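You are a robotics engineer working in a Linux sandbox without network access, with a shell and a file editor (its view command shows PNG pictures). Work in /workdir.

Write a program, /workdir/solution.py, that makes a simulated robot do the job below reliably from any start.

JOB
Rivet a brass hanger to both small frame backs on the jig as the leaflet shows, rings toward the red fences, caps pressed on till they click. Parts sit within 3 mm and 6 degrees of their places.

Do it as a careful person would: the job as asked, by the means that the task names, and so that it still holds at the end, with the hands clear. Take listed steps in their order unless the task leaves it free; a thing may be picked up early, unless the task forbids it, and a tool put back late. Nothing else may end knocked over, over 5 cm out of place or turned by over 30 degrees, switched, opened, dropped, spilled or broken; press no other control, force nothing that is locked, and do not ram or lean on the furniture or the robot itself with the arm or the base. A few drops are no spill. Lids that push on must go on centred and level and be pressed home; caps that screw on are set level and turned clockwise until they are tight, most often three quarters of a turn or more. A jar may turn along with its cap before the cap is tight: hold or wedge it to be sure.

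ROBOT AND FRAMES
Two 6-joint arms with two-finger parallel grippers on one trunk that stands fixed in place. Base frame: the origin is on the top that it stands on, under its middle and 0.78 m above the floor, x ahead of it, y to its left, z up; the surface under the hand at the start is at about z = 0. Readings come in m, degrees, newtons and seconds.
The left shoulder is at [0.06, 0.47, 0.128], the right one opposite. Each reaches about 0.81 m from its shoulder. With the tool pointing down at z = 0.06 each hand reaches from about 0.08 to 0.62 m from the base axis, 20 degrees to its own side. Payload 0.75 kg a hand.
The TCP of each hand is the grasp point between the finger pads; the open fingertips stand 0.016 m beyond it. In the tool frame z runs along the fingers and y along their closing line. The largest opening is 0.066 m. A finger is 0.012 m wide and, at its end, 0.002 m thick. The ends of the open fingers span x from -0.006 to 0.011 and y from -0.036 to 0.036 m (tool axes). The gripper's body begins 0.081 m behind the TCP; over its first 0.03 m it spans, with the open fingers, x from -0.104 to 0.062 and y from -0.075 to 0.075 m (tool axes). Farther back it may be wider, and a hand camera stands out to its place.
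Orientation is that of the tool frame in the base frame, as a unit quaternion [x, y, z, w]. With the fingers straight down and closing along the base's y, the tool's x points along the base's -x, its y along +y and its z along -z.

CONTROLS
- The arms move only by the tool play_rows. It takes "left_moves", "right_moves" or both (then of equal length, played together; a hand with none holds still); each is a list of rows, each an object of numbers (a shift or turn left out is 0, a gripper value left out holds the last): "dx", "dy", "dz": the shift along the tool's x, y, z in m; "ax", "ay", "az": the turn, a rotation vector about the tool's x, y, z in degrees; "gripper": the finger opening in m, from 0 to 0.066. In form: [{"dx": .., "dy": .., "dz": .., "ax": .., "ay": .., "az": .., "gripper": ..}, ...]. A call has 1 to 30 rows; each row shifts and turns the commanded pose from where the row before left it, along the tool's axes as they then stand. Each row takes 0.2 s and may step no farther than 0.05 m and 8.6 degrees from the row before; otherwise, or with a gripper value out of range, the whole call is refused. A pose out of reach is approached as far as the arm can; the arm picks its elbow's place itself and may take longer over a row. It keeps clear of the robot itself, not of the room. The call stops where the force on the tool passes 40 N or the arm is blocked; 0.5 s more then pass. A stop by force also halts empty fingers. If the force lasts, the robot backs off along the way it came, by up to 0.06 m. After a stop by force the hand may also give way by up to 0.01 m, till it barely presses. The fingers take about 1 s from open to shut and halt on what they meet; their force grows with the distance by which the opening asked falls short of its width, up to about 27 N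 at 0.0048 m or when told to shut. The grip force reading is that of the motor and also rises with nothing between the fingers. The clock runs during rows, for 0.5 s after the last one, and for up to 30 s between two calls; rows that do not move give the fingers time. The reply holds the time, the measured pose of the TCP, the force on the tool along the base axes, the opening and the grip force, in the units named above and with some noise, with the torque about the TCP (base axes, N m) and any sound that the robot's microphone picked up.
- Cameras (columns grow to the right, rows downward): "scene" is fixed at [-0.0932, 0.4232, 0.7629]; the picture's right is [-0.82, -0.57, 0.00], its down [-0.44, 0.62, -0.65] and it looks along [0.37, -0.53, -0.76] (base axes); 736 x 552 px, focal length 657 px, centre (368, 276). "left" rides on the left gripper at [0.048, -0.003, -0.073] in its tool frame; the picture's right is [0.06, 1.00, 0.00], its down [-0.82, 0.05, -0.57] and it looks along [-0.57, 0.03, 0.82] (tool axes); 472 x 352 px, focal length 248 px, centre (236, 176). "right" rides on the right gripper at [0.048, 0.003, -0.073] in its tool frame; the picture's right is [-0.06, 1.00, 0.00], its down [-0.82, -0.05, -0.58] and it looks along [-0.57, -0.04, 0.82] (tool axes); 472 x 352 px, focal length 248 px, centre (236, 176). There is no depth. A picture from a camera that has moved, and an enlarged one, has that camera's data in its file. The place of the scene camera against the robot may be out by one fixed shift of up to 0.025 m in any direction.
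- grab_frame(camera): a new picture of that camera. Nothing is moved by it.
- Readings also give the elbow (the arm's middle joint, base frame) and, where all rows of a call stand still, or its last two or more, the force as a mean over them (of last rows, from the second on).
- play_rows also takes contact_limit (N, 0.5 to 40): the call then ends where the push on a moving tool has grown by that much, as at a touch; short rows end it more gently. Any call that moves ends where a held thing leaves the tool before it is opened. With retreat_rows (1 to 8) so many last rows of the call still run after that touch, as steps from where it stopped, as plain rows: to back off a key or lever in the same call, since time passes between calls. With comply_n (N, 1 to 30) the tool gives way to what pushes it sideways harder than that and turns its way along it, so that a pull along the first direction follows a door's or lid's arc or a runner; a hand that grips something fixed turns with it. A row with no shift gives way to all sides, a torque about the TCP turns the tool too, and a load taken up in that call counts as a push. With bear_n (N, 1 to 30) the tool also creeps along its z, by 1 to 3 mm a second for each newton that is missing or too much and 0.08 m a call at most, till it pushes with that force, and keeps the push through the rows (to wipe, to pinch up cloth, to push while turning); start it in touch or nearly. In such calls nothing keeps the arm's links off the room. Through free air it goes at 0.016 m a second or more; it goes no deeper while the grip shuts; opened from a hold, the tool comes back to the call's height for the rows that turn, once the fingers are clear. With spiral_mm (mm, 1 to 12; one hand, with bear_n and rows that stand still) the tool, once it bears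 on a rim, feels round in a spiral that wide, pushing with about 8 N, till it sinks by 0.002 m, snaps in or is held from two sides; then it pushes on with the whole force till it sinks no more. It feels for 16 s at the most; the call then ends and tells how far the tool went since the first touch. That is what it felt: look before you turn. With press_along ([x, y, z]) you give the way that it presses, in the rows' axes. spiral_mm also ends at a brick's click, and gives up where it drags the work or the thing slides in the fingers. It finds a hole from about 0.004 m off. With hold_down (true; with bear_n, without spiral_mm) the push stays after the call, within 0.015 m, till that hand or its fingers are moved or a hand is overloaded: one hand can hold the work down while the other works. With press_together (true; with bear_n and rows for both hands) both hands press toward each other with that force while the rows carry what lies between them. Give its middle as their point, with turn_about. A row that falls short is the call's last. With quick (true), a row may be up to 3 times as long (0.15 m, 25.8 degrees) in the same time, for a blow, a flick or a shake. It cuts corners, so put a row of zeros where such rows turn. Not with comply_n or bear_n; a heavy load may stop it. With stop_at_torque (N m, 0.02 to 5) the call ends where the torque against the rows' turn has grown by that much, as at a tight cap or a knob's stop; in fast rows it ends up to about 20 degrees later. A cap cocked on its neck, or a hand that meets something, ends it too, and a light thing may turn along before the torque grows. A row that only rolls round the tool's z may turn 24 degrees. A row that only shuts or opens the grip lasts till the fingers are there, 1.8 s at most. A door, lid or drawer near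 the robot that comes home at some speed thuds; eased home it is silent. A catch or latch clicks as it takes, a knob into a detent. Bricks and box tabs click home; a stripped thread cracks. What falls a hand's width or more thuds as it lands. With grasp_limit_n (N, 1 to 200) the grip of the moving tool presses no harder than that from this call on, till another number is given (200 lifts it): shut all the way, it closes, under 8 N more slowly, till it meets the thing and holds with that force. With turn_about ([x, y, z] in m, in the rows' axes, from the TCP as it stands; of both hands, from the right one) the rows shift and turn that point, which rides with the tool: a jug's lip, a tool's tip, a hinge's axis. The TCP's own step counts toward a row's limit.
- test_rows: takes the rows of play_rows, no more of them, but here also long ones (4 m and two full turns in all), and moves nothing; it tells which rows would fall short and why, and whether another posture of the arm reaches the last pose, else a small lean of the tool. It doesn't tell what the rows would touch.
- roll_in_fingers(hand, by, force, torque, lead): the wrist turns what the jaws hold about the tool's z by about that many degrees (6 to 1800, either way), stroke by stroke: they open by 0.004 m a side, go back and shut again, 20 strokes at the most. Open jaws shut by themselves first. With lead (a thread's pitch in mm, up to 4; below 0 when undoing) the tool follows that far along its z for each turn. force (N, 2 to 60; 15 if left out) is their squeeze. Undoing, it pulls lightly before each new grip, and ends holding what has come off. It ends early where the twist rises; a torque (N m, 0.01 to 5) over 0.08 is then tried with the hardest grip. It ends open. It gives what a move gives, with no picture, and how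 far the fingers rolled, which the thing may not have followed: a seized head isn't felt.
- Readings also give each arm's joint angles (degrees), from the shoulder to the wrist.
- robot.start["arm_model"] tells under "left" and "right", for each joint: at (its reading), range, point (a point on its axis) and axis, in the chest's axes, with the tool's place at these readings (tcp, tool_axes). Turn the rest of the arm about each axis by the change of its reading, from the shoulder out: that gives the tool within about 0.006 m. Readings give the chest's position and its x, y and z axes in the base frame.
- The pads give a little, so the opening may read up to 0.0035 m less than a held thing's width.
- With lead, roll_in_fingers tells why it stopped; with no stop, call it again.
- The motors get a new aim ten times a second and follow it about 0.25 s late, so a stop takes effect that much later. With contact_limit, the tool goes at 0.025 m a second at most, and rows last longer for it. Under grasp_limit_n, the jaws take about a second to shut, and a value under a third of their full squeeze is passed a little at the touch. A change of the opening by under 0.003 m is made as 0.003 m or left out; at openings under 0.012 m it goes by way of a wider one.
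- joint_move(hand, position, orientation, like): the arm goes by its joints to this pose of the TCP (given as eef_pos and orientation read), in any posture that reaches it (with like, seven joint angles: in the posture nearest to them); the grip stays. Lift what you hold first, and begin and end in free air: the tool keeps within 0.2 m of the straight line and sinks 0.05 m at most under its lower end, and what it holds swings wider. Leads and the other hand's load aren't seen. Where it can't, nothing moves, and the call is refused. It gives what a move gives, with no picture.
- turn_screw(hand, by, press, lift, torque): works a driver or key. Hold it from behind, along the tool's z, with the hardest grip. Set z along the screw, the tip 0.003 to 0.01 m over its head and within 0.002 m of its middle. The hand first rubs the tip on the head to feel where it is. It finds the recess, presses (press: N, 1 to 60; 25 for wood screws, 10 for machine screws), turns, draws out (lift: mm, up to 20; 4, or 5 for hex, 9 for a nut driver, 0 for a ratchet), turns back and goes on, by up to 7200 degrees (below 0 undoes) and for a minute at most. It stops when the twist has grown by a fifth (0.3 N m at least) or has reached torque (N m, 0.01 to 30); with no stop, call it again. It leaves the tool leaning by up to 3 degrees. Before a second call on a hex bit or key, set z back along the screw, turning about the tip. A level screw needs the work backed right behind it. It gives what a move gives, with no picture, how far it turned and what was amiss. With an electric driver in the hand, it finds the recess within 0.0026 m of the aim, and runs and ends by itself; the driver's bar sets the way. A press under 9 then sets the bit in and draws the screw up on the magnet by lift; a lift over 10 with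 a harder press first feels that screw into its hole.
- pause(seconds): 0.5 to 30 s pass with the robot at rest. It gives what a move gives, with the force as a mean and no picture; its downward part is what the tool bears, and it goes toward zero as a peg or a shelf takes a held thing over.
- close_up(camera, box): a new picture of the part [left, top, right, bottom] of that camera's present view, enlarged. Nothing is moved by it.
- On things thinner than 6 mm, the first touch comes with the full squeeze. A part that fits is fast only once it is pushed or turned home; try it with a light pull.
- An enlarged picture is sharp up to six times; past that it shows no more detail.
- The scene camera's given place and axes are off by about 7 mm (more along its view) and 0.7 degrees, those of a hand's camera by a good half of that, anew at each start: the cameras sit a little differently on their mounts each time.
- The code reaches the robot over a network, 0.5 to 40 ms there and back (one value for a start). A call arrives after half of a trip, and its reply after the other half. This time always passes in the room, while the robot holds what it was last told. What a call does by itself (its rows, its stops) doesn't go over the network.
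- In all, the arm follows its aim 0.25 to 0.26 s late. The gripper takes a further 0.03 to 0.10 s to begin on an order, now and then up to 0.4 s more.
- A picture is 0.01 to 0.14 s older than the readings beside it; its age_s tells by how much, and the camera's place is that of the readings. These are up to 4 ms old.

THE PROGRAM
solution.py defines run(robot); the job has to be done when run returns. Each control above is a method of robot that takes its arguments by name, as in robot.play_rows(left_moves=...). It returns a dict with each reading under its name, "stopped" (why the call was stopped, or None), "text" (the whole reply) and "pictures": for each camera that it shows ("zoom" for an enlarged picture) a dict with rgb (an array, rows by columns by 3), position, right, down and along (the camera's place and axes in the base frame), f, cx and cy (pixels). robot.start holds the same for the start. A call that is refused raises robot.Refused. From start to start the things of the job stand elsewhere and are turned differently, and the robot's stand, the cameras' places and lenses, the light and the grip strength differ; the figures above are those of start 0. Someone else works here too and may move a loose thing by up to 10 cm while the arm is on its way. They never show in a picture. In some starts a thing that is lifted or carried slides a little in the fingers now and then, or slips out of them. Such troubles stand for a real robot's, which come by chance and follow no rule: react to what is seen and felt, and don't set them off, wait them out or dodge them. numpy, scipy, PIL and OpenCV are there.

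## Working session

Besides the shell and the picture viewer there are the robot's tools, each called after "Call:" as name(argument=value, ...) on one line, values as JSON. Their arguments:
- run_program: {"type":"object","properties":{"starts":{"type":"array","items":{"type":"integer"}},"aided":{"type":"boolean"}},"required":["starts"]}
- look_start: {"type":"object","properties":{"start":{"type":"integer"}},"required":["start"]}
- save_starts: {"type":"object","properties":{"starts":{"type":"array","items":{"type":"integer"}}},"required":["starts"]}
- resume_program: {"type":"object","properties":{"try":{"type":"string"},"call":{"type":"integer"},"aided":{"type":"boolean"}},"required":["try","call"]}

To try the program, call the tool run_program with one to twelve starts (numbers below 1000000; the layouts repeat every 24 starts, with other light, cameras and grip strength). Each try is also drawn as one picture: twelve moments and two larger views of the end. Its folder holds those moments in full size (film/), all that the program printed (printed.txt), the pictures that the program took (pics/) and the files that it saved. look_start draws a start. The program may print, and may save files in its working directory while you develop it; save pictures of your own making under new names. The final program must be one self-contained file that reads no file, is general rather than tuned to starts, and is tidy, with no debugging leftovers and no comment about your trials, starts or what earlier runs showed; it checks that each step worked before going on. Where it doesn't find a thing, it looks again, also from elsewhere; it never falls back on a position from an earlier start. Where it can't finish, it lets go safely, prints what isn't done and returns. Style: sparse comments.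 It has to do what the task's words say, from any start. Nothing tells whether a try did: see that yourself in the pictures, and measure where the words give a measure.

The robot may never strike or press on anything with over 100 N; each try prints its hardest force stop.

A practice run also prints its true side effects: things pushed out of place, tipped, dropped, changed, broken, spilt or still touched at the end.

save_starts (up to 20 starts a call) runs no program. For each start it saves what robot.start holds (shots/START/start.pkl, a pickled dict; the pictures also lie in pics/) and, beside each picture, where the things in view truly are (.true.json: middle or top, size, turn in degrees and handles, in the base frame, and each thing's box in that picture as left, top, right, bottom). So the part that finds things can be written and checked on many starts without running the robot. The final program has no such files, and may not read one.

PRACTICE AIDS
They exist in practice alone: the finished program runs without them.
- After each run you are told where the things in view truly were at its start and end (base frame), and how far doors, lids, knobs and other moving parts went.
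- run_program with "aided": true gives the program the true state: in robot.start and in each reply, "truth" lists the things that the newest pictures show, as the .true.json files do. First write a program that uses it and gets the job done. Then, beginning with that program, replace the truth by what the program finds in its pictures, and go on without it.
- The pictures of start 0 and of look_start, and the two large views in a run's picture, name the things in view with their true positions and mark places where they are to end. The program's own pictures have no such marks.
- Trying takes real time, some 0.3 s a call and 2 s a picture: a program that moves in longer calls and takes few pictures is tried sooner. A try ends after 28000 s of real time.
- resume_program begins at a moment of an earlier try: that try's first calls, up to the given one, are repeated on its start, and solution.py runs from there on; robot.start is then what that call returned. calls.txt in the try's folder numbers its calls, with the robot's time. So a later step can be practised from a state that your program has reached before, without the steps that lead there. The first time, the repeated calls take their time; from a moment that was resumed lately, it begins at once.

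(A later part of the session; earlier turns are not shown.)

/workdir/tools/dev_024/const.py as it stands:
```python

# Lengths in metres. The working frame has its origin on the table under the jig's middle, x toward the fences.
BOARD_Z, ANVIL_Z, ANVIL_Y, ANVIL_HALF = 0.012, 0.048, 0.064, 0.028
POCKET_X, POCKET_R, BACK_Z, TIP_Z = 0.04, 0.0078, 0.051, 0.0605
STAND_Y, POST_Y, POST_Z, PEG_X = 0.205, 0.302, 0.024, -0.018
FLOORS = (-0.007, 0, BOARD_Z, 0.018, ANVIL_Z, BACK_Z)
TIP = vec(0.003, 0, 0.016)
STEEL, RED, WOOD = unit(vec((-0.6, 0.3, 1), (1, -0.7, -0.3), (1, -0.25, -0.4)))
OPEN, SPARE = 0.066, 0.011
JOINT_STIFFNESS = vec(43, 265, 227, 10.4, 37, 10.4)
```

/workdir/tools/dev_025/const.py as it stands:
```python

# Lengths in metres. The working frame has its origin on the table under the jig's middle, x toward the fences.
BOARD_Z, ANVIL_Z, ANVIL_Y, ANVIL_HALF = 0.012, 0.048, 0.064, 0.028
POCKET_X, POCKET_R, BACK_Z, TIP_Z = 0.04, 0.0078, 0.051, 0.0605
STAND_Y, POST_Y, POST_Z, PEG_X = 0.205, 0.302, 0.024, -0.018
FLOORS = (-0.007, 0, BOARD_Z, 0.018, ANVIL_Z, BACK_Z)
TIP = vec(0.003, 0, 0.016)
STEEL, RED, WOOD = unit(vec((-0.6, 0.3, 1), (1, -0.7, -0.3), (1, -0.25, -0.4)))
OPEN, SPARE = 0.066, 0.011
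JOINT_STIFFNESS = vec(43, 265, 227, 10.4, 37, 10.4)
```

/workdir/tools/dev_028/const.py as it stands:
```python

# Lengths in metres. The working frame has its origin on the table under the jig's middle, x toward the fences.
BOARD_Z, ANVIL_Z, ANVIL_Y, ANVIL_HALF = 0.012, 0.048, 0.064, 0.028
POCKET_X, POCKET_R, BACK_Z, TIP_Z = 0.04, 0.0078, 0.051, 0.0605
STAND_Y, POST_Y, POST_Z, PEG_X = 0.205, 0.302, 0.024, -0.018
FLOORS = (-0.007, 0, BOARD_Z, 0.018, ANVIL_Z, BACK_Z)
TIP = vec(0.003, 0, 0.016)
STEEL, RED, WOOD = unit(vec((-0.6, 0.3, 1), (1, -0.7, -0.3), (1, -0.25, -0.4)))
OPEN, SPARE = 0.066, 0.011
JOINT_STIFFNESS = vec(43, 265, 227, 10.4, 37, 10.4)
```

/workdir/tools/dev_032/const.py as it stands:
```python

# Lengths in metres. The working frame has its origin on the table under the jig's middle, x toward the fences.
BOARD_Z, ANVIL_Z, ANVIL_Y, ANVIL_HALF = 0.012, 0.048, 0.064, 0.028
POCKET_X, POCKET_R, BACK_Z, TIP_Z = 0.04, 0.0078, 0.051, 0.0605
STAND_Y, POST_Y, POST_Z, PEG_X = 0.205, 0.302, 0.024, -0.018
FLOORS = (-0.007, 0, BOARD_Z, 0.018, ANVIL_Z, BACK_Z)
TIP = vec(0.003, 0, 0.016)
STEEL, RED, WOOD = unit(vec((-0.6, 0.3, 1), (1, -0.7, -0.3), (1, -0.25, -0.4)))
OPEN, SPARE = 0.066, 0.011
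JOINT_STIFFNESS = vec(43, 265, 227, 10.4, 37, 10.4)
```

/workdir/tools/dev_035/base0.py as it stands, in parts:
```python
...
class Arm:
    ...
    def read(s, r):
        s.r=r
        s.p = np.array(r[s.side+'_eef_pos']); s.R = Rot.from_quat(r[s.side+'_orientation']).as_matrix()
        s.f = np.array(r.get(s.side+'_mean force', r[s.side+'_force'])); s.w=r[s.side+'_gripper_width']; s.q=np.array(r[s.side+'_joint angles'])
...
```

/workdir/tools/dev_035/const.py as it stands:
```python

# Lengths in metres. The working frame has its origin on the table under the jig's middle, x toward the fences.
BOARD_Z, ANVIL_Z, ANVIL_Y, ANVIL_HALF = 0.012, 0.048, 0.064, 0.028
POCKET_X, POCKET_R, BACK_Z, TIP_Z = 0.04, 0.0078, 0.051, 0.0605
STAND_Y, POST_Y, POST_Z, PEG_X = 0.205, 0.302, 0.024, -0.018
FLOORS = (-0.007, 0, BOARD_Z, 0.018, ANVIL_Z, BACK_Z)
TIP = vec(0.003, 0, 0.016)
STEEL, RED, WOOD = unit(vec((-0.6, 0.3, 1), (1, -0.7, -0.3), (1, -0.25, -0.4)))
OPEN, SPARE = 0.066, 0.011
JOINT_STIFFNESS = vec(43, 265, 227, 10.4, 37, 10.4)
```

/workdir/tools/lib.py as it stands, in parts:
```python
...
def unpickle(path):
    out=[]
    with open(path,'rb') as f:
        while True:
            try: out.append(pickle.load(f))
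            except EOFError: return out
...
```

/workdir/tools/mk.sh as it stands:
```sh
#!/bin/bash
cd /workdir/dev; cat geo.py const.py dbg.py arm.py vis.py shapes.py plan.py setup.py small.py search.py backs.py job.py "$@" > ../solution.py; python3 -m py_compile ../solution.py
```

Call:
run_program(starts=[336,337,338,339,340,341,342,343,344,345,346,347])

```text
start 336: the program ran to its end; ended at 994 s after 534 calls; force stops 0; side effects: none; picture: runs/035_start336/film.png
truly, at the start (base frame, m): press rivet middle [0.117, 0.177, 0.005], turned 89.0 degrees; small frame back middle [0.285, 0.145, 0.05], turned -90.0 degrees; brass hanger middle [0.284, 0.242, 0.027], turned -90.0 degrees; press rivet middle [0.184, -0.428, 0.005], turned 1.0 degrees; small frame back middle [0.285, -0.265, 0.05], turned 90.0 degrees; brass hanger middle [0.283, -0.362, 0.027], turned -90.0 degrees; rivet cap middle [0.355, 0.085, 0.017], turned -70.0 degrees; rivet cap middle [0.384, -0.259, 0.017], turned 86.0 degrees; riveting jig middle [0.285, -0.06, 0.035], turned -90.0 degrees; riveting board middle [0.285, -0.06, 0.024], turned -90.0 degrees; riveting leaflet middle [0.54, -0.16, 0.133], turned -90.0 degrees; mortar crumb middle [0.437, 0.209, -0.004], turned -90.0 degrees; rubber stamp middle [0.21, 0.34, 0.039], turned -75.0 degrees; tile shard middle [0.391, 0.403, -0.004], turned -90.0 degrees; tile shard middle [0.512, 0.117, -0.004], turned -90.0 degrees; mortar lump middle [0.445, 0.409, -0.002], turned -90.0 degrees
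truly, at the end (base frame, m): small frame back middle [0.284, 0.003, 0.05], turned -89.0 degrees; brass hanger middle [0.341, 0.004, 0.054], turned -90.0 degrees; small frame back middle [0.285, -0.123, 0.05], turned -90.0 degrees; brass hanger middle [0.341, -0.124, 0.054], turned -92.0 degrees; rivet cap middle [0.324, 0.004, 0.058], turned -39.0 degrees; rivet cap middle [0.324, -0.124, 0.058], turned 115.0 degrees; rubber stamp middle [0.21, 0.34, 0.039], turned -75.0 degrees; ink pad middle [0.24, 0.49, 0.008], turned -90.0 degrees; tile shard middle [0.391, 0.403, -0.004], turned -90.0 degrees; mortar lump middle [0.397, 0.474, 0.004], turned -90.0 degrees; mortar lump middle [0.445, 0.409, -0.002], turned -90.0 degrees; wooden caddy middle [0.48, -0.523, 0.033], turned -66.0 degrees; picture hanger middle [0.519, -0.46, 0.017], turned -90.0 degrees; picture hanger middle [0.525, -0.48, 0.01], turned -138.0 degrees; wood offcut middle [0.501, -0.564, 0.014], turned -78.0 degrees; mortar crumb middle [0.437, 0.209, -0.004], turned -90.0 degrees

start 337: the program ran to its end; ended at 1056 s after 584 calls; force stops 0; side effects: none; picture: runs/035_start337/film.png
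truly, at the start (base frame, m): press rivet middle [0.339, 0.313, 0.007], turned -129.0 degrees; small frame back middle [0.285, 0.145, 0.05], turned -90.0 degrees; brass hanger middle [0.284, 0.242, 0.027], turned -90.0 degrees; press rivet middle [0.162, -0.315, 0.019], turned 125.0 degrees; small frame back middle [0.285, -0.265, 0.05], turned 90.0 degrees; brass hanger middle [0.283, -0.362, 0.027], turned -90.0 degrees; rivet cap middle [0.442, 0.225, -0.002], turned 89.0 degrees; riveting jig middle [0.285, -0.06, 0.035], turned -90.0 degrees; riveting board middle [0.285, -0.06, 0.024], turned -90.0 degrees; riveting leaflet middle [0.54, -0.16, 0.133], turned -90.0 degrees; rubber stamp middle [0.21, 0.34, 0.039], turned -75.0 degrees; tile shard middle [0.391, 0.403, -0.004], turned -90.0 degrees; mortar crumb middle [0.437, 0.202, -0.004], turned -101.0 degrees; mortar lump middle [0.445, 0.409, -0.002], turned -90.0 degrees; mortar lump middle [0.397, 0.474, 0.004], turned -90.0 degrees; ink pad middle [0.24, 0.49, 0.008], turned -90.0 degrees
truly, at the end (base frame, m): small frame back middle [0.285, 0.003, 0.05], turned -89.0 degrees; brass hanger middle [0.342, 0.002, 0.054], turned -91.0 degrees; small frame back middle [0.285, -0.121, 0.05], turned -92.0 degrees; brass hanger middle [0.342, -0.123, 0.054], turned -91.0 degrees; rivet cap middle [0.325, 0.003, 0.058], turned 74.0 degrees; rivet cap middle [0.325, -0.123, 0.058], turned -89.0 degrees; rubber stamp middle [0.21, 0.34, 0.039], turned -75.0 degrees; ink pad middle [0.24, 0.49, 0.008], turned -90.0 degrees; tile shard middle [0.391, 0.403, -0.004], turned -90.0 degrees; mortar lump middle [0.397, 0.474, 0.004], turned -90.0 degrees; mortar lump middle [0.445, 0.409, -0.002], turned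 -90.0 degrees; wooden caddy middle [0.48, -0.523, 0.033], turned -66.0 degrees; picture hanger middle [0.519, -0.46, 0.017], turned -90.0 degrees; mortar lump middle [0.538, 0.439, 0.011], turned -90.0 degrees; picture hanger middle [0.525, -0.48, 0.01], turned -138.0 degrees; wood offcut middle [0.501, -0.564, 0.014], turned -78.0 degrees

start 338: the program ran to its end; ended at 859 s after 500 calls; force stops 0; side effects: none; picture: runs/035_start338/film.png
truly, at the start (base frame, m): press rivet middle [0.309, 0.083, 0.019], turned 169.0 degrees; small frame back middle [0.285, 0.145, 0.05], turned -90.0 degrees; brass hanger middle [0.284, 0.242, 0.027], turned -90.0 degrees; press rivet middle [0.173, -0.232, 0.019], turned -21.0 degrees; small frame back middle [0.285, -0.265, 0.05], turned 90.0 degrees; rivet cap middle [0.4, 0.096, 0.017], turned 156.0 degrees; rivet cap middle [0.393, -0.232, 0.017], turned -161.0 degrees; riveting jig middle [0.285, -0.06, 0.035], turned -90.0 degrees; riveting board middle [0.285, -0.06, 0.024], turned -90.0 degrees; riveting leaflet middle [0.54, -0.16, 0.133], turned -90.0 degrees; mortar crumb middle [0.437, 0.209, -0.004], turned -90.0 degrees; rubber stamp middle [0.21, 0.34, 0.039], turned -75.0 degrees; tile shard middle [0.512, 0.118, -0.004], turned -90.0 degrees; tile shard middle [0.391, 0.403, -0.004], turned -90.0 degrees; mortar lump middle [0.445, 0.409, -0.002], turned -90.0 degrees; mortar lump middle [0.397, 0.474, 0.004], turned -90.0 degrees
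truly, at the end (base frame, m): small frame back middle [0.285, 0.003, 0.05], turned -91.0 degrees; brass hanger middle [0.341, 0.004, 0.054], turned -90.0 degrees; small frame back middle [0.285, -0.123, 0.05], turned -90.0 degrees; brass hanger middle [0.341, -0.124, 0.054], turned -91.0 degrees; rivet cap middle [0.325, 0.004, 0.058], turned 140.0 degrees; rivet cap middle [0.324, -0.124, 0.058], turned -140.0 degrees; rubber stamp middle [0.21, 0.34, 0.039], turned -75.0 degrees; wooden caddy middle [0.48, -0.523, 0.033], turned -65.0 degrees; picture hanger middle [0.519, -0.459, 0.017], turned -90.0 degrees; wire spool middle [0.459, -0.591, 0.015], turned -70.0 degrees; picture hanger middle [0.525, -0.48, 0.01], turned -138.0 degrees; wood offcut middle [0.501, -0.564, 0.014], turned -78.0 degrees; pencil stub middle [0.538, -0.582, 0.01], turned 119.0 degrees; riveting leaflet middle [0.54, -0.16, 0.133], turned -90.0 degrees; riveting jig middle [0.285, -0.06, 0.035], turned -90.0 degrees; riveting board middle [0.285, -0.06, 0.024], turned -90.0 degrees

start 339: the program ran to its end; ended at 888 s after 484 calls; force stops 0; side effects: none; picture: runs/035_start339/film.png
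truly, at the start (base frame, m): press rivet middle [0.176, 0.218, 0.019], turned 78.0 degrees; small frame back middle [0.285, 0.145, 0.05], turned -90.0 degrees; brass hanger middle [0.284, 0.242, 0.027], turned -90.0 degrees; press rivet middle [0.208, -0.418, 0.007], turned -84.0 degrees; small frame back middle [0.285, -0.265, 0.05], turned 90.0 degrees; brass hanger middle [0.283, -0.362, 0.027], turned -90.0 degrees; rivet cap middle [0.454, 0.124, 0.0], turned 76.0 degrees; rivet cap middle [0.403, -0.273, 0.017], turned 106.0 degrees; riveting jig middle [0.285, -0.06, 0.035], turned -90.0 degrees; riveting board middle [0.285, -0.06, 0.024], turned -90.0 degrees; riveting leaflet middle [0.54, -0.16, 0.133], turned -90.0 degrees; rubber stamp middle [0.21, 0.34, 0.039], turned -75.0 degrees; tile shard middle [0.512, 0.117, -0.004], turned -90.0 degrees; mortar crumb middle [0.437, 0.209, -0.004], turned -90.0 degrees; tile shard middle [0.391, 0.403, -0.004], turned -90.0 degrees; ink pad middle [0.24, 0.49, 0.008], turned -90.0 degrees
truly, at the end (base frame, m): small frame back middle [0.284, 0.003, 0.05], turned -90.0 degrees; brass hanger middle [0.341, 0.003, 0.054], turned -92.0 degrees; small frame back middle [0.285, -0.123, 0.05], turned -90.0 degrees; brass hanger middle [0.342, -0.124, 0.054], turned -90.0 degrees; rivet cap middle [0.324, 0.004, 0.058], turned 43.0 degrees; rivet cap middle [0.325, -0.124, 0.058], turned 122.0 degrees; split rivet middle [0.414, -0.516, 0.014], turned -159.0 degrees; wooden caddy middle [0.48, -0.523, 0.033], turned -66.0 degrees; picture hanger middle [0.519, -0.46, 0.017], turned -90.0 degrees; picture hanger middle [0.525, -0.48, 0.01], turned -138.0 degrees; wood offcut middle [0.501, -0.564, 0.014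], turned -78.0 degrees; pencil stub middle [0.537, -0.582, 0.01], turned 119.0 degrees; riveting leaflet middle [0.54, -0.16, 0.133], turned -90.0 degrees; riveting jig middle [0.285, -0.06, 0.035], turned -90.0 degrees; riveting board middle [0.285, -0.06, 0.024], turned -90.0 degrees; picture hanger middle [0.614, -0.409, 0.002], turned -152.0 degrees
the rivet's tip is not to be seen

start 340: the program ran to its end; ended at 842 s after 480 calls; force stops 0; side effects: none; picture: runs/035_start340/film.png
truly, at the start (base frame, m): press rivet middle [0.149, 0.245, 0.019], turned -111.0 degrees; small frame back middle [0.285, 0.145, 0.05], turned -90.0 degrees; brass hanger middle [0.284, 0.242, 0.027], turned -90.0 degrees; press rivet middle [0.273, -0.461, 0.007], turned -125.0 degrees; small frame back middle [0.285, -0.265, 0.05], turned 90.0 degrees; brass hanger middle [0.283, -0.362, 0.027], turned -90.0 degrees; rivet cap middle [0.416, -0.029, 0.017], turned -6.0 degrees; rivet cap middle [0.412, -0.253, 0.017], turned -10.0 degrees; riveting jig middle [0.285, -0.06, 0.035], turned -90.0 degrees; riveting board middle [0.285, -0.06, 0.024], turned -90.0 degrees; riveting leaflet middle [0.54, -0.16, 0.133], turned -90.0 degrees; mortar crumb middle [0.437, 0.209, -0.004], turned -90.0 degrees; tile shard middle [0.512, 0.117, -0.004], turned -90.0 degrees; rubber stamp middle [0.21, 0.34, 0.039], turned -75.0 degrees; tile shard middle [0.391, 0.403, -0.004], turned -90.0 degrees; mortar lump middle [0.397, 0.474, 0.004], turned -90.0 degrees
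truly, at the end (base frame, m): small frame back middle [0.284, 0.003, 0.05], turned -90.0 degrees; brass hanger middle [0.341, 0.003, 0.054], turned -91.0 degrees; small frame back middle [0.285, -0.123, 0.05], turned -91.0 degrees; brass hanger middle [0.342, -0.124, 0.054], turned -90.0 degrees; rivet cap middle [0.325, 0.003, 0.058], turned -126.0 degrees; rivet cap middle [0.325, -0.124, 0.058], turned -99.0 degrees; rubber stamp middle [0.21, 0.34, 0.039], turned -75.0 degrees; ink pad middle [0.24, 0.49, 0.008], turned -90.0 degrees; tile shard middle [0.391, 0.403, -0.004], turned -90.0 degrees; mortar lump middle [0.397, 0.474, 0.004], turned -90.0 degrees; wooden caddy middle [0.48, -0.523, 0.033], turned -66.0 degrees; mortar crumb middle [0.476, 0.502, -0.005], turned -90.0 degrees; picture hanger middle [0.519, -0.46, 0.017], turned -90.0 degrees; mortar lump middle [0.538, 0.439, 0.011], turned -90.0 degrees; wood offcut middle [0.501, -0.564, 0.014], turned -78.0 degrees; pencil stub middle [0.537, -0.582, 0.01], turned 119.0 degrees

start 341: the program ran to its end; ended at 825 s after 480 calls; force stops 0; side effects: none; picture: runs/035_start341/film.png
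truly, at the start (base frame, m): press rivet middle [0.2, 0.205, 0.019], turned -170.0 degrees; small frame back middle [0.285, 0.145, 0.05], turned -90.0 degrees; brass hanger middle [0.284, 0.242, 0.027], turned -90.0 degrees; press rivet middle [0.135, -0.163, 0.007], turned 107.0 degrees; small frame back middle [0.285, -0.265, 0.05], turned 90.0 degrees; brass hanger middle [0.283, -0.362, 0.027], turned -90.0 degrees; rivet cap middle [0.395, 0.147, 0.017], turned 37.0 degrees; rivet cap middle [0.395, -0.305, 0.017], turned -115.0 degrees; riveting jig middle [0.285, -0.06, 0.035], turned -90.0 degrees; riveting board middle [0.285, -0.06, 0.024], turned -90.0 degrees; riveting leaflet middle [0.54, -0.16, 0.133], turned -90.0 degrees; rubber stamp middle [0.21, 0.34, 0.039], turned -75.0 degrees; mortar crumb middle [0.437, 0.209, -0.004], turned -90.0 degrees; tile shard middle [0.391, 0.403, -0.004], turned -90.0 degrees; mortar lump middle [0.445, 0.409, -0.002], turned -90.0 degrees; tile shard middle [0.512, 0.117, -0.004], turned -90.0 degrees
truly, at the end (base frame, m): small frame back middle [0.284, 0.003, 0.05], turned -89.0 degrees; brass hanger middle [0.341, 0.004, 0.054], turned -92.0 degrees; small frame back middle [0.284, -0.124, 0.05], turned -90.0 degrees; brass hanger middle [0.341, -0.125, 0.054], turned -90.0 degrees; rivet cap middle [0.325, 0.005, 0.058], turned 21.0 degrees; rivet cap middle [0.325, -0.124, 0.058], turned -85.0 degrees; rubber stamp middle [0.21, 0.34, 0.039], turned -75.0 degrees; tile shard middle [0.391, 0.403, -0.004], turned -90.0 degrees; wooden caddy middle [0.48, -0.523, 0.033], turned -66.0 degrees; picture hanger middle [0.519, -0.46, 0.017], turned -90.0 degrees; picture hanger middle [0.525, -0.48,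 0.01], turned -138.0 degrees; mortar crumb middle [0.437, 0.209, -0.004], turned -90.0 degrees; wood offcut middle [0.501, -0.564, 0.014], turned -78.0 degrees; pencil stub middle [0.537, -0.582, 0.01], turned 119.0 degrees; riveting leaflet middle [0.54, -0.16, 0.133], turned -90.0 degrees; riveting jig middle [0.285, -0.06, 0.035], turned -90.0 degrees

start 342: the program ran to its end; ended at 869 s after 484 calls; force stops 0; side effects: none; picture: runs/035_start342/film.png
truly, at the start (base frame, m): press rivet middle [0.283, 0.3, 0.005], turned 92.0 degrees; small frame back middle [0.285, 0.145, 0.05], turned -90.0 degrees; brass hanger middle [0.284, 0.242, 0.027], turned -90.0 degrees; press rivet middle [0.231, -0.334, 0.019], turned 21.0 degrees; small frame back middle [0.285, -0.265, 0.05], turned 90.0 degrees; brass hanger middle [0.283, -0.362, 0.027], turned -90.0 degrees; rivet cap middle [0.39, 0.143, 0.017], turned 68.0 degrees; rivet cap middle [0.401, -0.299, 0.017], turned 128.0 degrees; riveting jig middle [0.285, -0.06, 0.035], turned -90.0 degrees; riveting board middle [0.285, -0.06, 0.024], turned -90.0 degrees; riveting leaflet middle [0.54, -0.16, 0.133], turned -90.0 degrees; rubber stamp middle [0.21, 0.34, 0.039], turned -75.0 degrees; tile shard middle [0.512, 0.117, -0.004], turned -90.0 degrees; mortar crumb middle [0.437, 0.209, -0.004], turned -90.0 degrees; tile shard middle [0.391, 0.403, -0.004], turned -90.0 degrees; mortar lump middle [0.445, 0.409, -0.002], turned -90.0 degrees
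truly, at the end (base frame, m): small frame back middle [0.284, 0.003, 0.05], turned -89.0 degrees; brass hanger middle [0.341, 0.004, 0.054], turned -89.0 degrees; small frame back middle [0.284, -0.123, 0.05], turned -91.0 degrees; brass hanger middle [0.341, -0.125, 0.054], turned -90.0 degrees; rivet cap middle [0.324, 0.004, 0.058], turned 54.0 degrees; rivet cap middle [0.324, -0.124, 0.058], turned 126.0 degrees; rubber stamp middle [0.21, 0.34, 0.039], turned -75.0 degrees; ink pad middle [0.24, 0.49, 0.008], turned -90.0 degrees; tile shard middle [0.391, 0.403, -0.004], turned -90.0 degrees; mortar lump middle [0.397, 0.474, 0.004], turned -90.0 degrees; mortar lump middle [0.445, 0.409, -0.002], turned -90.0 degrees; wooden caddy middle [0.48, -0.523, 0.033], turned -66.0 degrees; picture hanger middle [0.519, -0.46, 0.017], turned -90.0 degrees; wire spool middle [0.459, -0.592, 0.015], turned -70.0 degrees; picture hanger middle [0.525, -0.48, 0.01], turned -138.0 degrees; wood offcut middle [0.501, -0.564, 0.014], turned -78.0 degrees

start 343: the program ran to its end; ended at 145 s after 95 calls; force stops 0; side effects: none; picture: runs/035_start343/film.png
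truly, at the start (base frame, m): press rivet middle [0.197, 0.021, 0.019], turned 74.0 degrees; small frame back middle [0.335, 0.145, 0.05], turned -90.0 degrees; brass hanger middle [0.334, 0.242, 0.027], turned -90.0 degrees; press rivet middle [0.201, -0.099, 0.019], turned -51.0 degrees; small frame back middle [0.335, -0.265, 0.05], turned 90.0 degrees; brass hanger middle [0.333, -0.362, 0.027], turned -90.0 degrees; rivet cap middle [0.484, 0.087, 0.005], turned -95.0 degrees; rivet cap middle [0.405, -0.208, 0.017], turned 82.0 degrees; riveting jig middle [0.335, -0.06, 0.035], turned -90.0 degrees; riveting board middle [0.335, -0.06, 0.024], turned -90.0 degrees; riveting leaflet middle [0.59, -0.16, 0.133], turned -90.0 degrees; mortar crumb middle [0.487, 0.209, -0.004], turned -90.0 degrees; rubber stamp middle [0.26, 0.34, 0.039], turned -75.0 degrees; tile shard middle [0.562, 0.117, -0.004], turned -90.0 degrees; tile shard middle [0.441, 0.403, -0.004], turned -90.0 degrees; mortar lump middle [0.495, 0.409, -0.002], turned -90.0 degrees
truly, at the end (base frame, m): press rivet middle [0.197, 0.021, 0.019], turned 74.0 degrees; small frame back middle [0.335, 0.145, 0.05], turned -90.0 degrees; brass hanger middle [0.334, 0.242, 0.027], turned -90.0 degrees; press rivet middle [0.201, -0.099, 0.019], turned -51.0 degrees; small frame back middle [0.335, -0.265, 0.05], turned 90.0 degrees; brass hanger middle [0.333, -0.362, 0.027], turned -90.0 degrees; rivet cap middle [0.484, 0.087, 0.005], turned -95.0 degrees; rivet cap middle [0.405, -0.208, 0.017], turned 82.0 degrees; riveting jig middle [0.335, -0.06, 0.035], turned -90.0 degrees; riveting board middle [0.335, -0.06, 0.024], turned -90.0 degrees; riveting leaflet middle [0.59, -0.16,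 0.133], turned -90.0 degrees; tile shard middle [0.562, 0.117, -0.004], turned -90.0 degrees; mortar crumb middle [0.487, 0.209, -0.004], turned -90.0 degrees; wooden caddy middle [0.53, -0.523, 0.033], turned -66.0 degrees; picture hanger middle [0.535, -0.472, 0.012], turned -125.0 degrees; picture hanger ring middle [0.542, -0.461, 0.011], turned to -6.7 degrees (shut 0.0, open 100.0)
truly, parts that move: picture hanger ring turns from 0 (shut) to 100 (open) degrees: -6.7 at the start, -6.7 to -6.7 on the way, -6.7 at the end
no clear way for the left hand
Not done on the left: rivet in its pocket, frame back on the rivet, hanger on the rivet, cap on the rivet, cap pressed home, ring toward the fence.
Not done on the right: rivet in its pocket, frame back on the rivet, hanger on the rivet, cap on the rivet, cap pressed home, ring toward the fence.

start 344: the program ran to its end; ended at 880 s after 507 calls; force stops 0; side effects: none; picture: runs/035_start344/film.png
truly, at the start (base frame, m): press rivet middle [0.149, 0.204, 0.019], turned 95.0 degrees; small frame back middle [0.285, 0.145, 0.05], turned -90.0 degrees; brass hanger middle [0.284, 0.242, 0.027], turned -90.0 degrees; press rivet middle [0.151, -0.068, 0.019], turned 25.0 degrees; small frame back middle [0.285, -0.265, 0.05], turned 90.0 degrees; brass hanger middle [0.283, -0.362, 0.027], turned -90.0 degrees; rivet cap middle [0.434, 0.151, 0.005], turned 130.0 degrees; rivet cap middle [0.402, -0.327, 0.017], turned -118.0 degrees; riveting jig middle [0.285, -0.06, 0.035], turned -90.0 degrees; riveting board middle [0.285, -0.06, 0.024], turned -90.0 degrees; riveting leaflet middle [0.54, -0.16, 0.133], turned -90.0 degrees; rubber stamp middle [0.21, 0.34, 0.039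], turned -75.0 degrees; mortar crumb middle [0.437, 0.209, -0.004], turned -90.0 degrees; tile shard middle [0.391, 0.403, -0.004], turned -90.0 degrees; tile shard middle [0.512, 0.117, -0.004], turned -90.0 degrees; mortar lump middle [0.397, 0.474, 0.004], turned -90.0 degrees
truly, at the end (base frame, m): small frame back middle [0.285, 0.004, 0.05], turned -90.0 degrees; brass hanger middle [0.342, 0.003, 0.054], turned -92.0 degrees; small frame back middle [0.285, -0.122, 0.05], turned -91.0 degrees; brass hanger middle [0.341, -0.124, 0.054], turned -91.0 degrees; rivet cap middle [0.325, 0.004, 0.058], turned -110.0 degrees; rivet cap middle [0.324, -0.124, 0.058], turned -117.0 degrees; rubber stamp middle [0.21, 0.34, 0.039], turned -75.0 degrees; ink pad middle [0.24, 0.49, 0.008], turned -90.0 degrees; tile shard middle [0.391, 0.403, -0.004], turned -90.0 degrees; mortar lump middle [0.445, 0.409, -0.002], turned -90.0 degrees; wooden caddy middle [0.48, -0.523, 0.033], turned -66.0 degrees; picture hanger middle [0.519, -0.46, 0.017], turned -90.0 degrees; picture hanger middle [0.525, -0.48, 0.01], turned -138.0 degrees; mortar crumb middle [0.437, 0.209, -0.004], turned -90.0 degrees; wood offcut middle [0.501, -0.564, 0.014], turned -78.0 degrees; pencil stub middle [0.537, -0.582, 0.01], turned 119.0 degrees
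the cap is out of reach

start 345: the program ran to its end; ended at 1072 s after 561 calls; force stops 0; side effects: none; picture: runs/035_start345/film.png
truly, at the start (base frame, m): press rivet middle [0.372, 0.306, 0.005], turned 63.0 degrees; small frame back middle [0.335, 0.145, 0.05], turned -90.0 degrees; brass hanger middle [0.334, 0.242, 0.027], turned -90.0 degrees; press rivet middle [0.283, -0.432, 0.007], turned 12.0 degrees; small frame back middle [0.335, -0.265, 0.05], turned 90.0 degrees; brass hanger middle [0.334, -0.362, 0.027], turned -90.0 degrees; rivet cap middle [0.456, 0.198, 0.017], turned -79.0 degrees; rivet cap middle [0.467, -0.282, 0.017], turned -5.0 degrees; riveting jig middle [0.335, -0.06, 0.035], turned -90.0 degrees; riveting board middle [0.335, -0.06, 0.024], turned -90.0 degrees; rubber stamp middle [0.26, 0.34, 0.039], turned -75.0 degrees; riveting leaflet middle [0.59, -0.16, 0.133], turned -90.0 degrees; mortar crumb middle [0.451, 0.315, -0.005], turned -90.0 degrees; tile shard middle [0.441, 0.403, -0.004], turned -90.0 degrees; ink pad middle [0.29, 0.49, 0.008], turned -90.0 degrees; tile shard middle [0.562, 0.118, -0.004], turned -90.0 degrees
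truly, at the end (base frame, m): small frame back middle [0.335, 0.003, 0.05], turned -90.0 degrees; brass hanger middle [0.392, 0.004, 0.054], turned -88.0 degrees; small frame back middle [0.334, -0.124, 0.05], turned -90.0 degrees; brass hanger middle [0.391, -0.124, 0.054], turned -89.0 degrees; rivet cap middle [0.375, 0.003, 0.058], turned -91.0 degrees; rivet cap middle [0.375, -0.123, 0.058], turned -112.0 degrees; rubber stamp middle [0.26, 0.34, 0.039], turned -75.0 degrees; mortar crumb middle [0.451, 0.315, -0.005], turned -90.0 degrees; wooden caddy middle [0.53, -0.523, 0.033], turned -65.0 degrees; wire spool middle [0.509, -0.591, 0.015], turned -70.0 degrees; picture hanger middle [0.569, -0.459, 0.017], turned -90.0 degrees; wood offcut middle [0.551, -0.564, 0.014], turned -78.0 degrees; riveting jig middle [0.335, -0.06, 0.035], turned -90.0 degrees; riveting board middle [0.335, -0.06, 0.024], turned -90.0 degrees; pencil stub middle [0.588, -0.582, 0.01], turned 119.0 degrees; riveting leaflet middle [0.59, -0.16, 0.133], turned -90.0 degrees

start 346: the program ran to its end; ended at 898 s after 527 calls; force stops 0; side effects: none; picture: runs/035_start346/film.png
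truly, at the start (base frame, m): press rivet middle [0.343, 0.24, 0.019], turned -6.0 degrees; small frame back middle [0.285, 0.145, 0.05], turned -90.0 degrees; brass hanger middle [0.284, 0.242, 0.027], turned -90.0 degrees; press rivet middle [0.146, -0.091, 0.019], turned 131.0 degrees; small frame back middle [0.285, -0.265, 0.05], turned 90.0 degrees; brass hanger middle [0.283, -0.362, 0.027], turned -90.0 degrees; rivet cap middle [0.382, 0.206, 0.017], turned 50.0 degrees; rivet cap middle [0.37, -0.362, 0.017], turned -90.0 degrees; riveting jig middle [0.285, -0.06, 0.035], turned -90.0 degrees; riveting board middle [0.285, -0.06, 0.024], turned -90.0 degrees; rubber stamp middle [0.21, 0.34, 0.039], turned -75.0 degrees; mortar crumb middle [0.437, 0.209, -0.004], turned -90.0 degrees; riveting leaflet middle [0.54, -0.16, 0.133], turned -90.0 degrees; tile shard middle [0.391, 0.403, -0.004], turned -90.0 degrees; tile shard middle [0.512, 0.117, -0.004], turned -90.0 degrees; mortar lump middle [0.445, 0.409, -0.002], turned -90.0 degrees
truly, at the end (base frame, m): small frame back middle [0.285, 0.004, 0.05], turned -89.0 degrees; brass hanger middle [0.341, 0.004, 0.054], turned -91.0 degrees; small frame back middle [0.285, -0.123, 0.05], turned -90.0 degrees; brass hanger middle [0.342, -0.124, 0.054], turned -90.0 degrees; rivet cap middle [0.324, 0.005, 0.058], turned 38.0 degrees; rivet cap middle [0.325, -0.123, 0.058], turned -44.0 degrees; rubber stamp middle [0.21, 0.34, 0.039], turned -75.0 degrees; ink pad middle [0.24, 0.49, 0.008], turned -90.0 degrees; tile shard middle [0.391, 0.403, -0.004], turned -90.0 degrees; mortar lump middle [0.397, 0.474, 0.004], turned -90.0 degrees; split rivet middle [0.407, -0.475, 0.012], turned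 -97.0 degrees; split rivet middle [0.407, -0.486, 0.01], turned 13.0 degrees; split rivet middle [0.418, -0.485, 0.012], turned -136.0 degrees; split rivet middle [0.414, -0.488, 0.01], turned 145.0 degrees; split rivet middle [0.415, -0.496, 0.01], turned -124.0 degrees; split rivet middle [0.422, -0.497, 0.014], turned 159.0 degrees

start 347: the program ran to its end; ended at 1192 s after 630 calls; force stops 0; side effects: none; picture: runs/035_start347/film.png
truly, at the start (base frame, m): small frame back middle [0.285, 0.145, 0.05], turned -90.0 degrees; brass hanger middle [0.284, 0.242, 0.027], turned -90.0 degrees; press rivet middle [0.186, -0.269, 0.019], turned 96.0 degrees; small frame back middle [0.285, -0.265, 0.05], turned 90.0 degrees; brass hanger middle [0.283, -0.362, 0.027], turned -90.0 degrees; rivet cap middle [0.44, 0.263, -0.002], turned 116.0 degrees; rivet cap middle [0.351, -0.204, 0.017], turned -102.0 degrees; riveting jig middle [0.285, -0.06, 0.035], turned -90.0 degrees; riveting board middle [0.285, -0.06, 0.024], turned -90.0 degrees; rubber stamp middle [0.21, 0.34, 0.039], turned -75.0 degrees; riveting leaflet middle [0.54, -0.16, 0.133], turned -90.0 degrees; tile shard middle [0.391, 0.403, -0.004], turned -90.0 degrees; mortar crumb middle [0.437, 0.209, -0.004], turned -90.0 degrees; mortar lump middle [0.445, 0.409, -0.002], turned -90.0 degrees; mortar lump middle [0.397, 0.474, 0.004], turned -90.0 degrees; ink pad middle [0.24, 0.49, 0.008], turned -90.0 degrees
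truly, at the end (base frame, m): small frame back middle [0.285, 0.003, 0.05], turned -90.0 degrees; brass hanger middle [0.342, 0.004, 0.054], turned -90.0 degrees; small frame back middle [0.286, -0.123, 0.05], turned -90.0 degrees; brass hanger middle [0.342, -0.124, 0.054], turned -89.0 degrees; rivet cap middle [0.325, 0.003, 0.058], turned -3.0 degrees; rivet cap middle [0.325, -0.124, 0.058], turned 44.0 degrees; rubber stamp middle [0.21, 0.34, 0.039], turned -75.0 degrees; ink pad middle [0.24, 0.49, 0.008], turned -90.0 degrees; tile shard middle [0.391, 0.403, -0.004], turned -90.0 degrees; mortar lump middle [0.397, 0.474, 0.004], turned -90.0 degrees; mortar lump middle [0.445, 0.409, -0.002], turned -90.0 degrees; wooden caddy middle [0.48, -0.523, 0.033], turned -66.0 degrees; picture hanger middle [0.5, -0.447, 0.013], turned 147.0 degrees; picture hanger middle [0.519, -0.46, 0.017], turned -90.0 degrees; wire spool middle [0.459, -0.592, 0.015], turned -70.0 degrees; nail punch middle [0.503, -0.529, 0.012], turned 25.0 degrees
the fingers missed the rivet
```

```bash
cd /workdir && cat dev/setup.py; awk '{printf "%s:%s(%s) ", $1,substr($4,1,5),$2}' runs/035_start343/calls.txt; echo; ls runs/035_start343/pics/*.png | xargs -n1 basename | tr '\n' ' '
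```

```text
def aimed(arm, R, target, reach):
    """The tool pose with axes R whose camera has the target in its free upper part, reach away."""
    sight = arm.mount[:3, :3] @ unit(vec(0, -0.38, 1))
    return pose(R, target - R @ (arm.mount[:3, 3] + reach * sight))


def locate(room):
    left, right = room.arms
    for arm, x, y in ((right, 0.27, -0.1), (left, 0.27, 0.08), (right, 0.35, -0.15), (right, 0.2, -0.1)):
        for each in room.arms:
            each.base = each.stand = np.eye(4)
            T = pose(facing(0), (x, y, 0.25) if each is arm else (0.26, each.sign * 0.41, 0.25))
            each.move(T, grip=0.066)
        arm.base = arm.stand = inv(find_jig(arm.look()))
        if sight_jig(arm, arm.look(), True):
            return arm
    raise Trouble("the jig is not to be seen")


def calibrate(room, arm):
    s, views = arm.sign, []
    for yaw, lean, roll, y, reach in ((-90, 12, -90, 0.02, 0.27), (-90, 5, -20, 0.02, 0.24), (-60, 0, -110, 0.03, 0.2),
                                      (0, 0, 0, 0.064, 0.17), (-10, 35, 0, 0.02, 0.22), (-25, 70, -90, 0.03, 0.26),
                                      (-140, 25, -140, 0.02, 0.22), (-90, 35, 0, 0.0, 0.22)):
        R = facing(s * yaw, lean, s * roll)
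        for T in (aimed(arm, R, vec(0.02, s * (y + more), ANVIL_Z), reach) for more in (0, 0.03, 0.06)):
            if room.visit(arm, T):
                views.append(arm.look())
                sight_jig(arm, views[-1], len(arm.sightings) < 3)
                break
    if len(arm.sightings) < 4:
        raise Trouble(f"the {arm.side} camera does not find the jig")
    sight_fingers(arm, views)
    log(arm.side, "offsets", np.degrees(arm.errors[:6]), "mount", arm.errors[6:9] * 1e3, np.degrees(arm.errors[9:12]),
        "base", inv(arm.base)[:3, 3] * 1e3, np.degrees(rotvec(arm.base[:3, :3])), "band", np.degrees(arm.band))


def prepare(room):
    first = locate(room)
    second = room.other(first)
    second.base = first.base
    calibrate(room, first)
    room.park(first)
    second.base = second.stand = first.base
    calibrate(room, second)
    room.park(second)
1:play_(3.5) 2:play_(5.6) 3:grab_(5.7) 4:grab_(6.2) 5:test_(6.3) 6:play_(8.0) 7:test_(8.0) 8:play_(10.2) 9:grab_(10.2) 10:test_(10.4) 11:play_(15.3) 12:grab_(15.3) 13:test_(15.6) 14:play_(22.1) 15:play_(23.6) 16:grab_(23.6) 17:test_(23.8) 18:play_(27.9) 19:grab_(27.9) 20:test_(28.0) 21:play_(31.3) 22:grab_(31.3) 23:test_(31.7) 24:play_(38.2) 25:play_(44.2) 26:grab_(44.2) 27:test_(44.5) 28:play_(51.0) 29:play_(57.5) 30:play_(58.8) 31:grab_(58.8) 32:test_(59.0) 33:play_(65.6) 34:play_(66.5) 35:grab_(66.5) 36:test_(66.8) 37:play_(72.8) 38:test_(72.9) 39:play_(78.0) 40:grab_(78.0) 41:test_(78.3) 42:play_(83.2) 43:grab_(83.2) 44:test_(83.5) 45:play_(90.0) 46:play_(91.5) 47:grab_(91.5) 48:test_(91.7) 49:play_(95.6) 50:grab_(95.6) 51:test_(95.8) 52:play_(99.1) 53:grab_(99.1) 54:test_(99.5) 55:play_(106.0) 56:play_(112.1) 57:grab_(112.1) 58:test_(112.5) 59:play_(119.0) 60:play_(125.5) 61:play_(127.6) 62:grab_(127.6)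 63:test_(127.9) 64:play_(134.4) 65:play_(135.1) 66:test_(135.3) 67:play_(140.8) 68:test_(140.9) 69:test_(141.0) 70:test_(141.1) 71:test_(141.2) 72:test_(141.3) 73:test_(141.4) 74:test_(141.6) 75:test_(141.7) 76:test_(141.8) 77:test_(141.9) 78:test_(142.1) 79:test_(142.2) 80:test_(142.3) 81:test_(142.4) 82:test_(142.5) 83:test_(142.7) 84:test_(142.8) 85:test_(142.9) 86:test_(143.1) 87:test_(143.2) 88:test_(143.3) 89:test_(143.6) 90:test_(143.8) 91:test_(144.0) 92:test_(144.1) 93:test_(144.3) 94:test_(144.5) 95:test_(144.7) 
000_left.png 000_right.png 000_scene.png 004_right.png 005_right.png 010_right.png 014_right.png 019_right.png 023_right.png 026_right.png 032_right.png 039_right.png 044_right.png 051_left.png 055_left.png 060_left.png 064_left.png 067_left.png 073_left.png 080_left.png 
```

View /workdir/runs/035_start343/film.png

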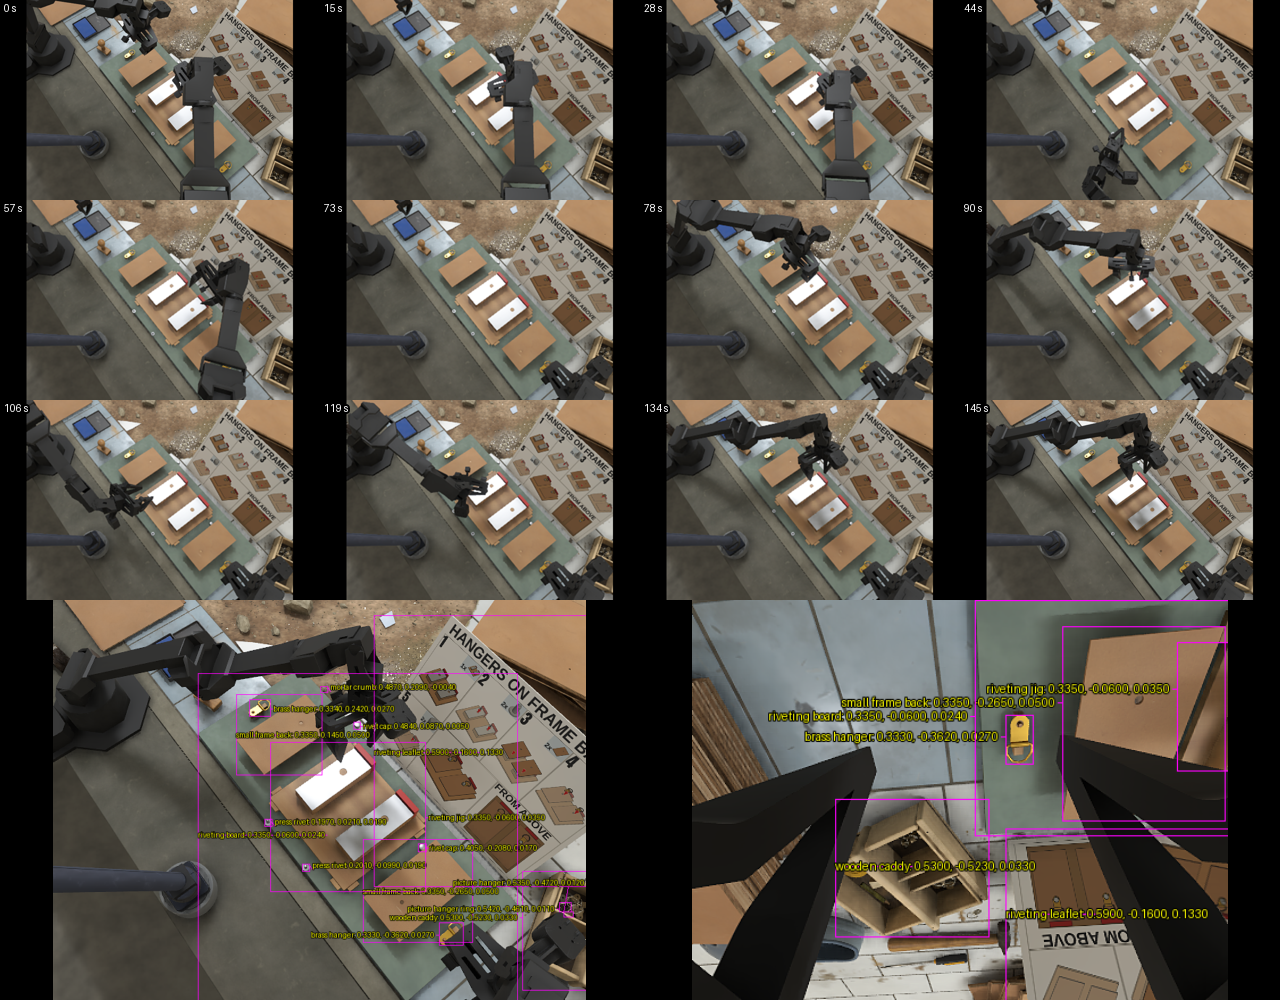

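```bash
cd /workdir && cat > dev/stop.py <<'E'


STEPS = ()
E
tools/mk.sh stop.py
```

```text
(no output)
```

Call:
run_program(starts=[343], aided=true)

```text
start 343: the program ran to its end; ended at 144 s after 95 calls; force stops 0; side effects: none; picture: runs/036_start343/film.png
truly, at the start (base frame, m): press rivet middle [0.197, 0.021, 0.019], turned 74.0 degrees; small frame back middle [0.335, 0.145, 0.05], turned -90.0 degrees; brass hanger middle [0.334, 0.242, 0.027], turned -90.0 degrees; press rivet middle [0.201, -0.099, 0.019], turned -51.0 degrees; small frame back middle [0.335, -0.265, 0.05], turned 90.0 degrees; brass hanger middle [0.333, -0.362, 0.027], turned -90.0 degrees; rivet cap middle [0.484, 0.087, 0.005], turned -95.0 degrees; rivet cap middle [0.405, -0.208, 0.017], turned 82.0 degrees; riveting jig middle [0.335, -0.06, 0.035], turned -90.0 degrees; riveting board middle [0.335, -0.06, 0.024], turned -90.0 degrees; riveting leaflet middle [0.59, -0.16, 0.133], turned -90.0 degrees; mortar crumb middle [0.487, 0.209, -0.004], turned -90.0 degrees; rubber stamp middle [0.26, 0.34, 0.039], turned -75.0 degrees; tile shard middle [0.562, 0.117, -0.004], turned -90.0 degrees; tile shard middle [0.441, 0.403, -0.004], turned -90.0 degrees; mortar lump middle [0.495, 0.409, -0.002], turned -90.0 degrees
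truly, at the end (base frame, m): press rivet middle [0.197, 0.021, 0.019], turned 74.0 degrees; small frame back middle [0.335, 0.145, 0.05], turned -90.0 degrees; brass hanger middle [0.334, 0.242, 0.027], turned -90.0 degrees; press rivet middle [0.201, -0.099, 0.019], turned -51.0 degrees; small frame back middle [0.335, -0.265, 0.05], turned 90.0 degrees; brass hanger middle [0.333, -0.362, 0.027], turned -90.0 degrees; rivet cap middle [0.484, 0.087, 0.005], turned -95.0 degrees; rivet cap middle [0.405, -0.208, 0.017], turned 82.0 degrees; riveting jig middle [0.335, -0.06, 0.035], turned -90.0 degrees; riveting board middle [0.335, -0.06, 0.024], turned -90.0 degrees; riveting leaflet middle [0.59, -0.16, 0.133], turned -90.0 degrees; tile shard middle [0.562, 0.117, -0.004], turned -90.0 degrees; mortar crumb middle [0.487, 0.209, -0.004], turned -90.0 degrees; wooden caddy middle [0.53, -0.523, 0.033], turned -66.0 degrees; picture hanger middle [0.535, -0.472, 0.012], turned -125.0 degrees; picture hanger ring middle [0.542, -0.461, 0.011], turned to -6.7 degrees (shut 0.0, open 100.0)
truly, parts that move: picture hanger ring turns from 0 (shut) to 100 (open) degrees: -6.7 at the start, -6.7 to -6.7 on the way, -6.7 at the end
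no clear way for the left hand
```

```bash
cd /workdir && tail -12 runs/036_start343/log.txt | cut -c1-220; python3 - <<'E'
import os; os.environ['MODS']='geo const arm'
exec(open('/workdir/tools/lib.py').read())
R=unpickle('/workdir/runs/036_start343/record.pkl')
for i in range(61,96):
    n,k,r=R[i]
    if n=='test_rows' and i in (63,66,68,69,74,75,89,95): print(i,len(k['left_moves']),r['text'][:520])
    if n=='play_rows': print(i,len(k['left_moves']),r['left_eef_pos'],r['left_joint angles'],r['stopped'],r['text'][:100])
print(R[0]['arm_model']['left']['range'])
E
```

```text
[47] sight 0.95 123 move [ 0.7  -0.61  0.43]
[50] sight 0.92 131 move [-0.12  0.32 -0.27]
[53] sight 0.9 197 move [-1.71 -0.89 -0.2 ]
[57] sight 0.82 139 move [-1.26 -0.9   0.54]
[61] resync left [ 0.03 -0.92 -0.33 -0.38 -0.09  0.23]
[62] sight 0.94 160 move [ 0.65 -0.45  0.59]
[65] resync left [ -0.42 -41.54  82.03   5.47 -56.78 -23.1 ]
[67] resync left [ -0.34 -41.43  82.04   4.99 -56.07 -16.66]
[88] sight 0.98 131 move [-0.13  0.37  0.17]
[88] left offsets [ 0.07 -0.11 -0.24 -1.83 -0.72 -1.24] mount [ 2.14  0.92 -7.16] [ 0.22 -0.06  0.22] base [343.86 -56.31   1.05] [ 0.03  0.14 -0.67] band [0.11 0.4  0.2  0.11 0.1  0.08]
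[95] TROUBLE in run no clear way for the left hand
[95] END {1: [], -1: []}
61 7 [0.3986, 0.0279, 0.163] [43.3, 56.4, 0.0, 14.8, 28.9, 111.6, 54.7] None clock: 127.2
left_eef_pos: [0.3986, 0.0279, 0.163]
left_orientation: [-0.011, 0.972, -0.135, -0.192]
63 28 every row is in reach
64 30 [0.3827, -0.0131, 0.1737] [48.5, 61.0, 0.0, 2.3, 24.7, 109.8, -29.5] None clock: 134.0
left_eef_pos: [0.3827, -0.0131, 0.1737]
left_orientation: [0.678, 0.705, -0.204, 0.026]
65 1 [0.3827, -0.013, 0.1739] [48.5, 60.9, 0.0, 2.3, 24.7, 109.8, -29.5] None clock: 134.7
left_eef_pos: [0.3827, -0.013, 0.1739]
left_orientation: [0.678, 0.705, -0.204, 0.026]

66 22 every row is in reach
67 25 [0.3834, -0.0153, 0.176] [48.4, 60.8, 0.0, 2.3, 25.2, 109.1, -35.9] None clock: 140.3
left_eef_pos: [0.3834, -0.0153, 0.176]
left_orientation: [0.716, 0.665, -0.207, 0.044]

68 22 left hand would fall short: row 19, 21 (row 19: joint 6 at its end (1 is at the shoulder); short by 0.008 m and 1.0 degrees; another posture of the arm reaches the last pose)
69 22 left hand would fall short: row 19, 21 (row 19: joint 6 at its end (1 is at the shoulder); short by 0.008 m and 1.0 degrees; another posture of the arm reaches the last pose)
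74 24 left hand would fall short: row 20, 22, 24 (row 20: joint 6 at its end (1 is at the shoulder); short by 0.009 m and 1.0 degrees; another posture of the arm reaches the last pose)
75 24 left hand would fall short: row 20, 22 (row 20: joint 6 at its end (1 is at the shoulder); short by 0.009 m and 1.0 degrees; another posture of the arm reaches the last pose)
89 16 left hand would fall short: row 11, 12, 13, 14, 15, 16 (row 11: the arm would meet the robot's body; short by 0.021 m and 4.0 degrees; no clear posture reaches the last pose from here)
95 16 left hand would fall short: row 10, 11, 12, 13, 14, 15, 16 (row 10: the arm would meet the robot's body; short by 0.032 m and 6.0 degrees; no clear posture reaches the last pose from here)
[[-175.0, 175.0], [-104.0, 70.0], [0.0, 0.0], [2.0, 178.0], [-175.0, 175.0], [-105.0, 126.0], [-175.0, 175.0]]
```

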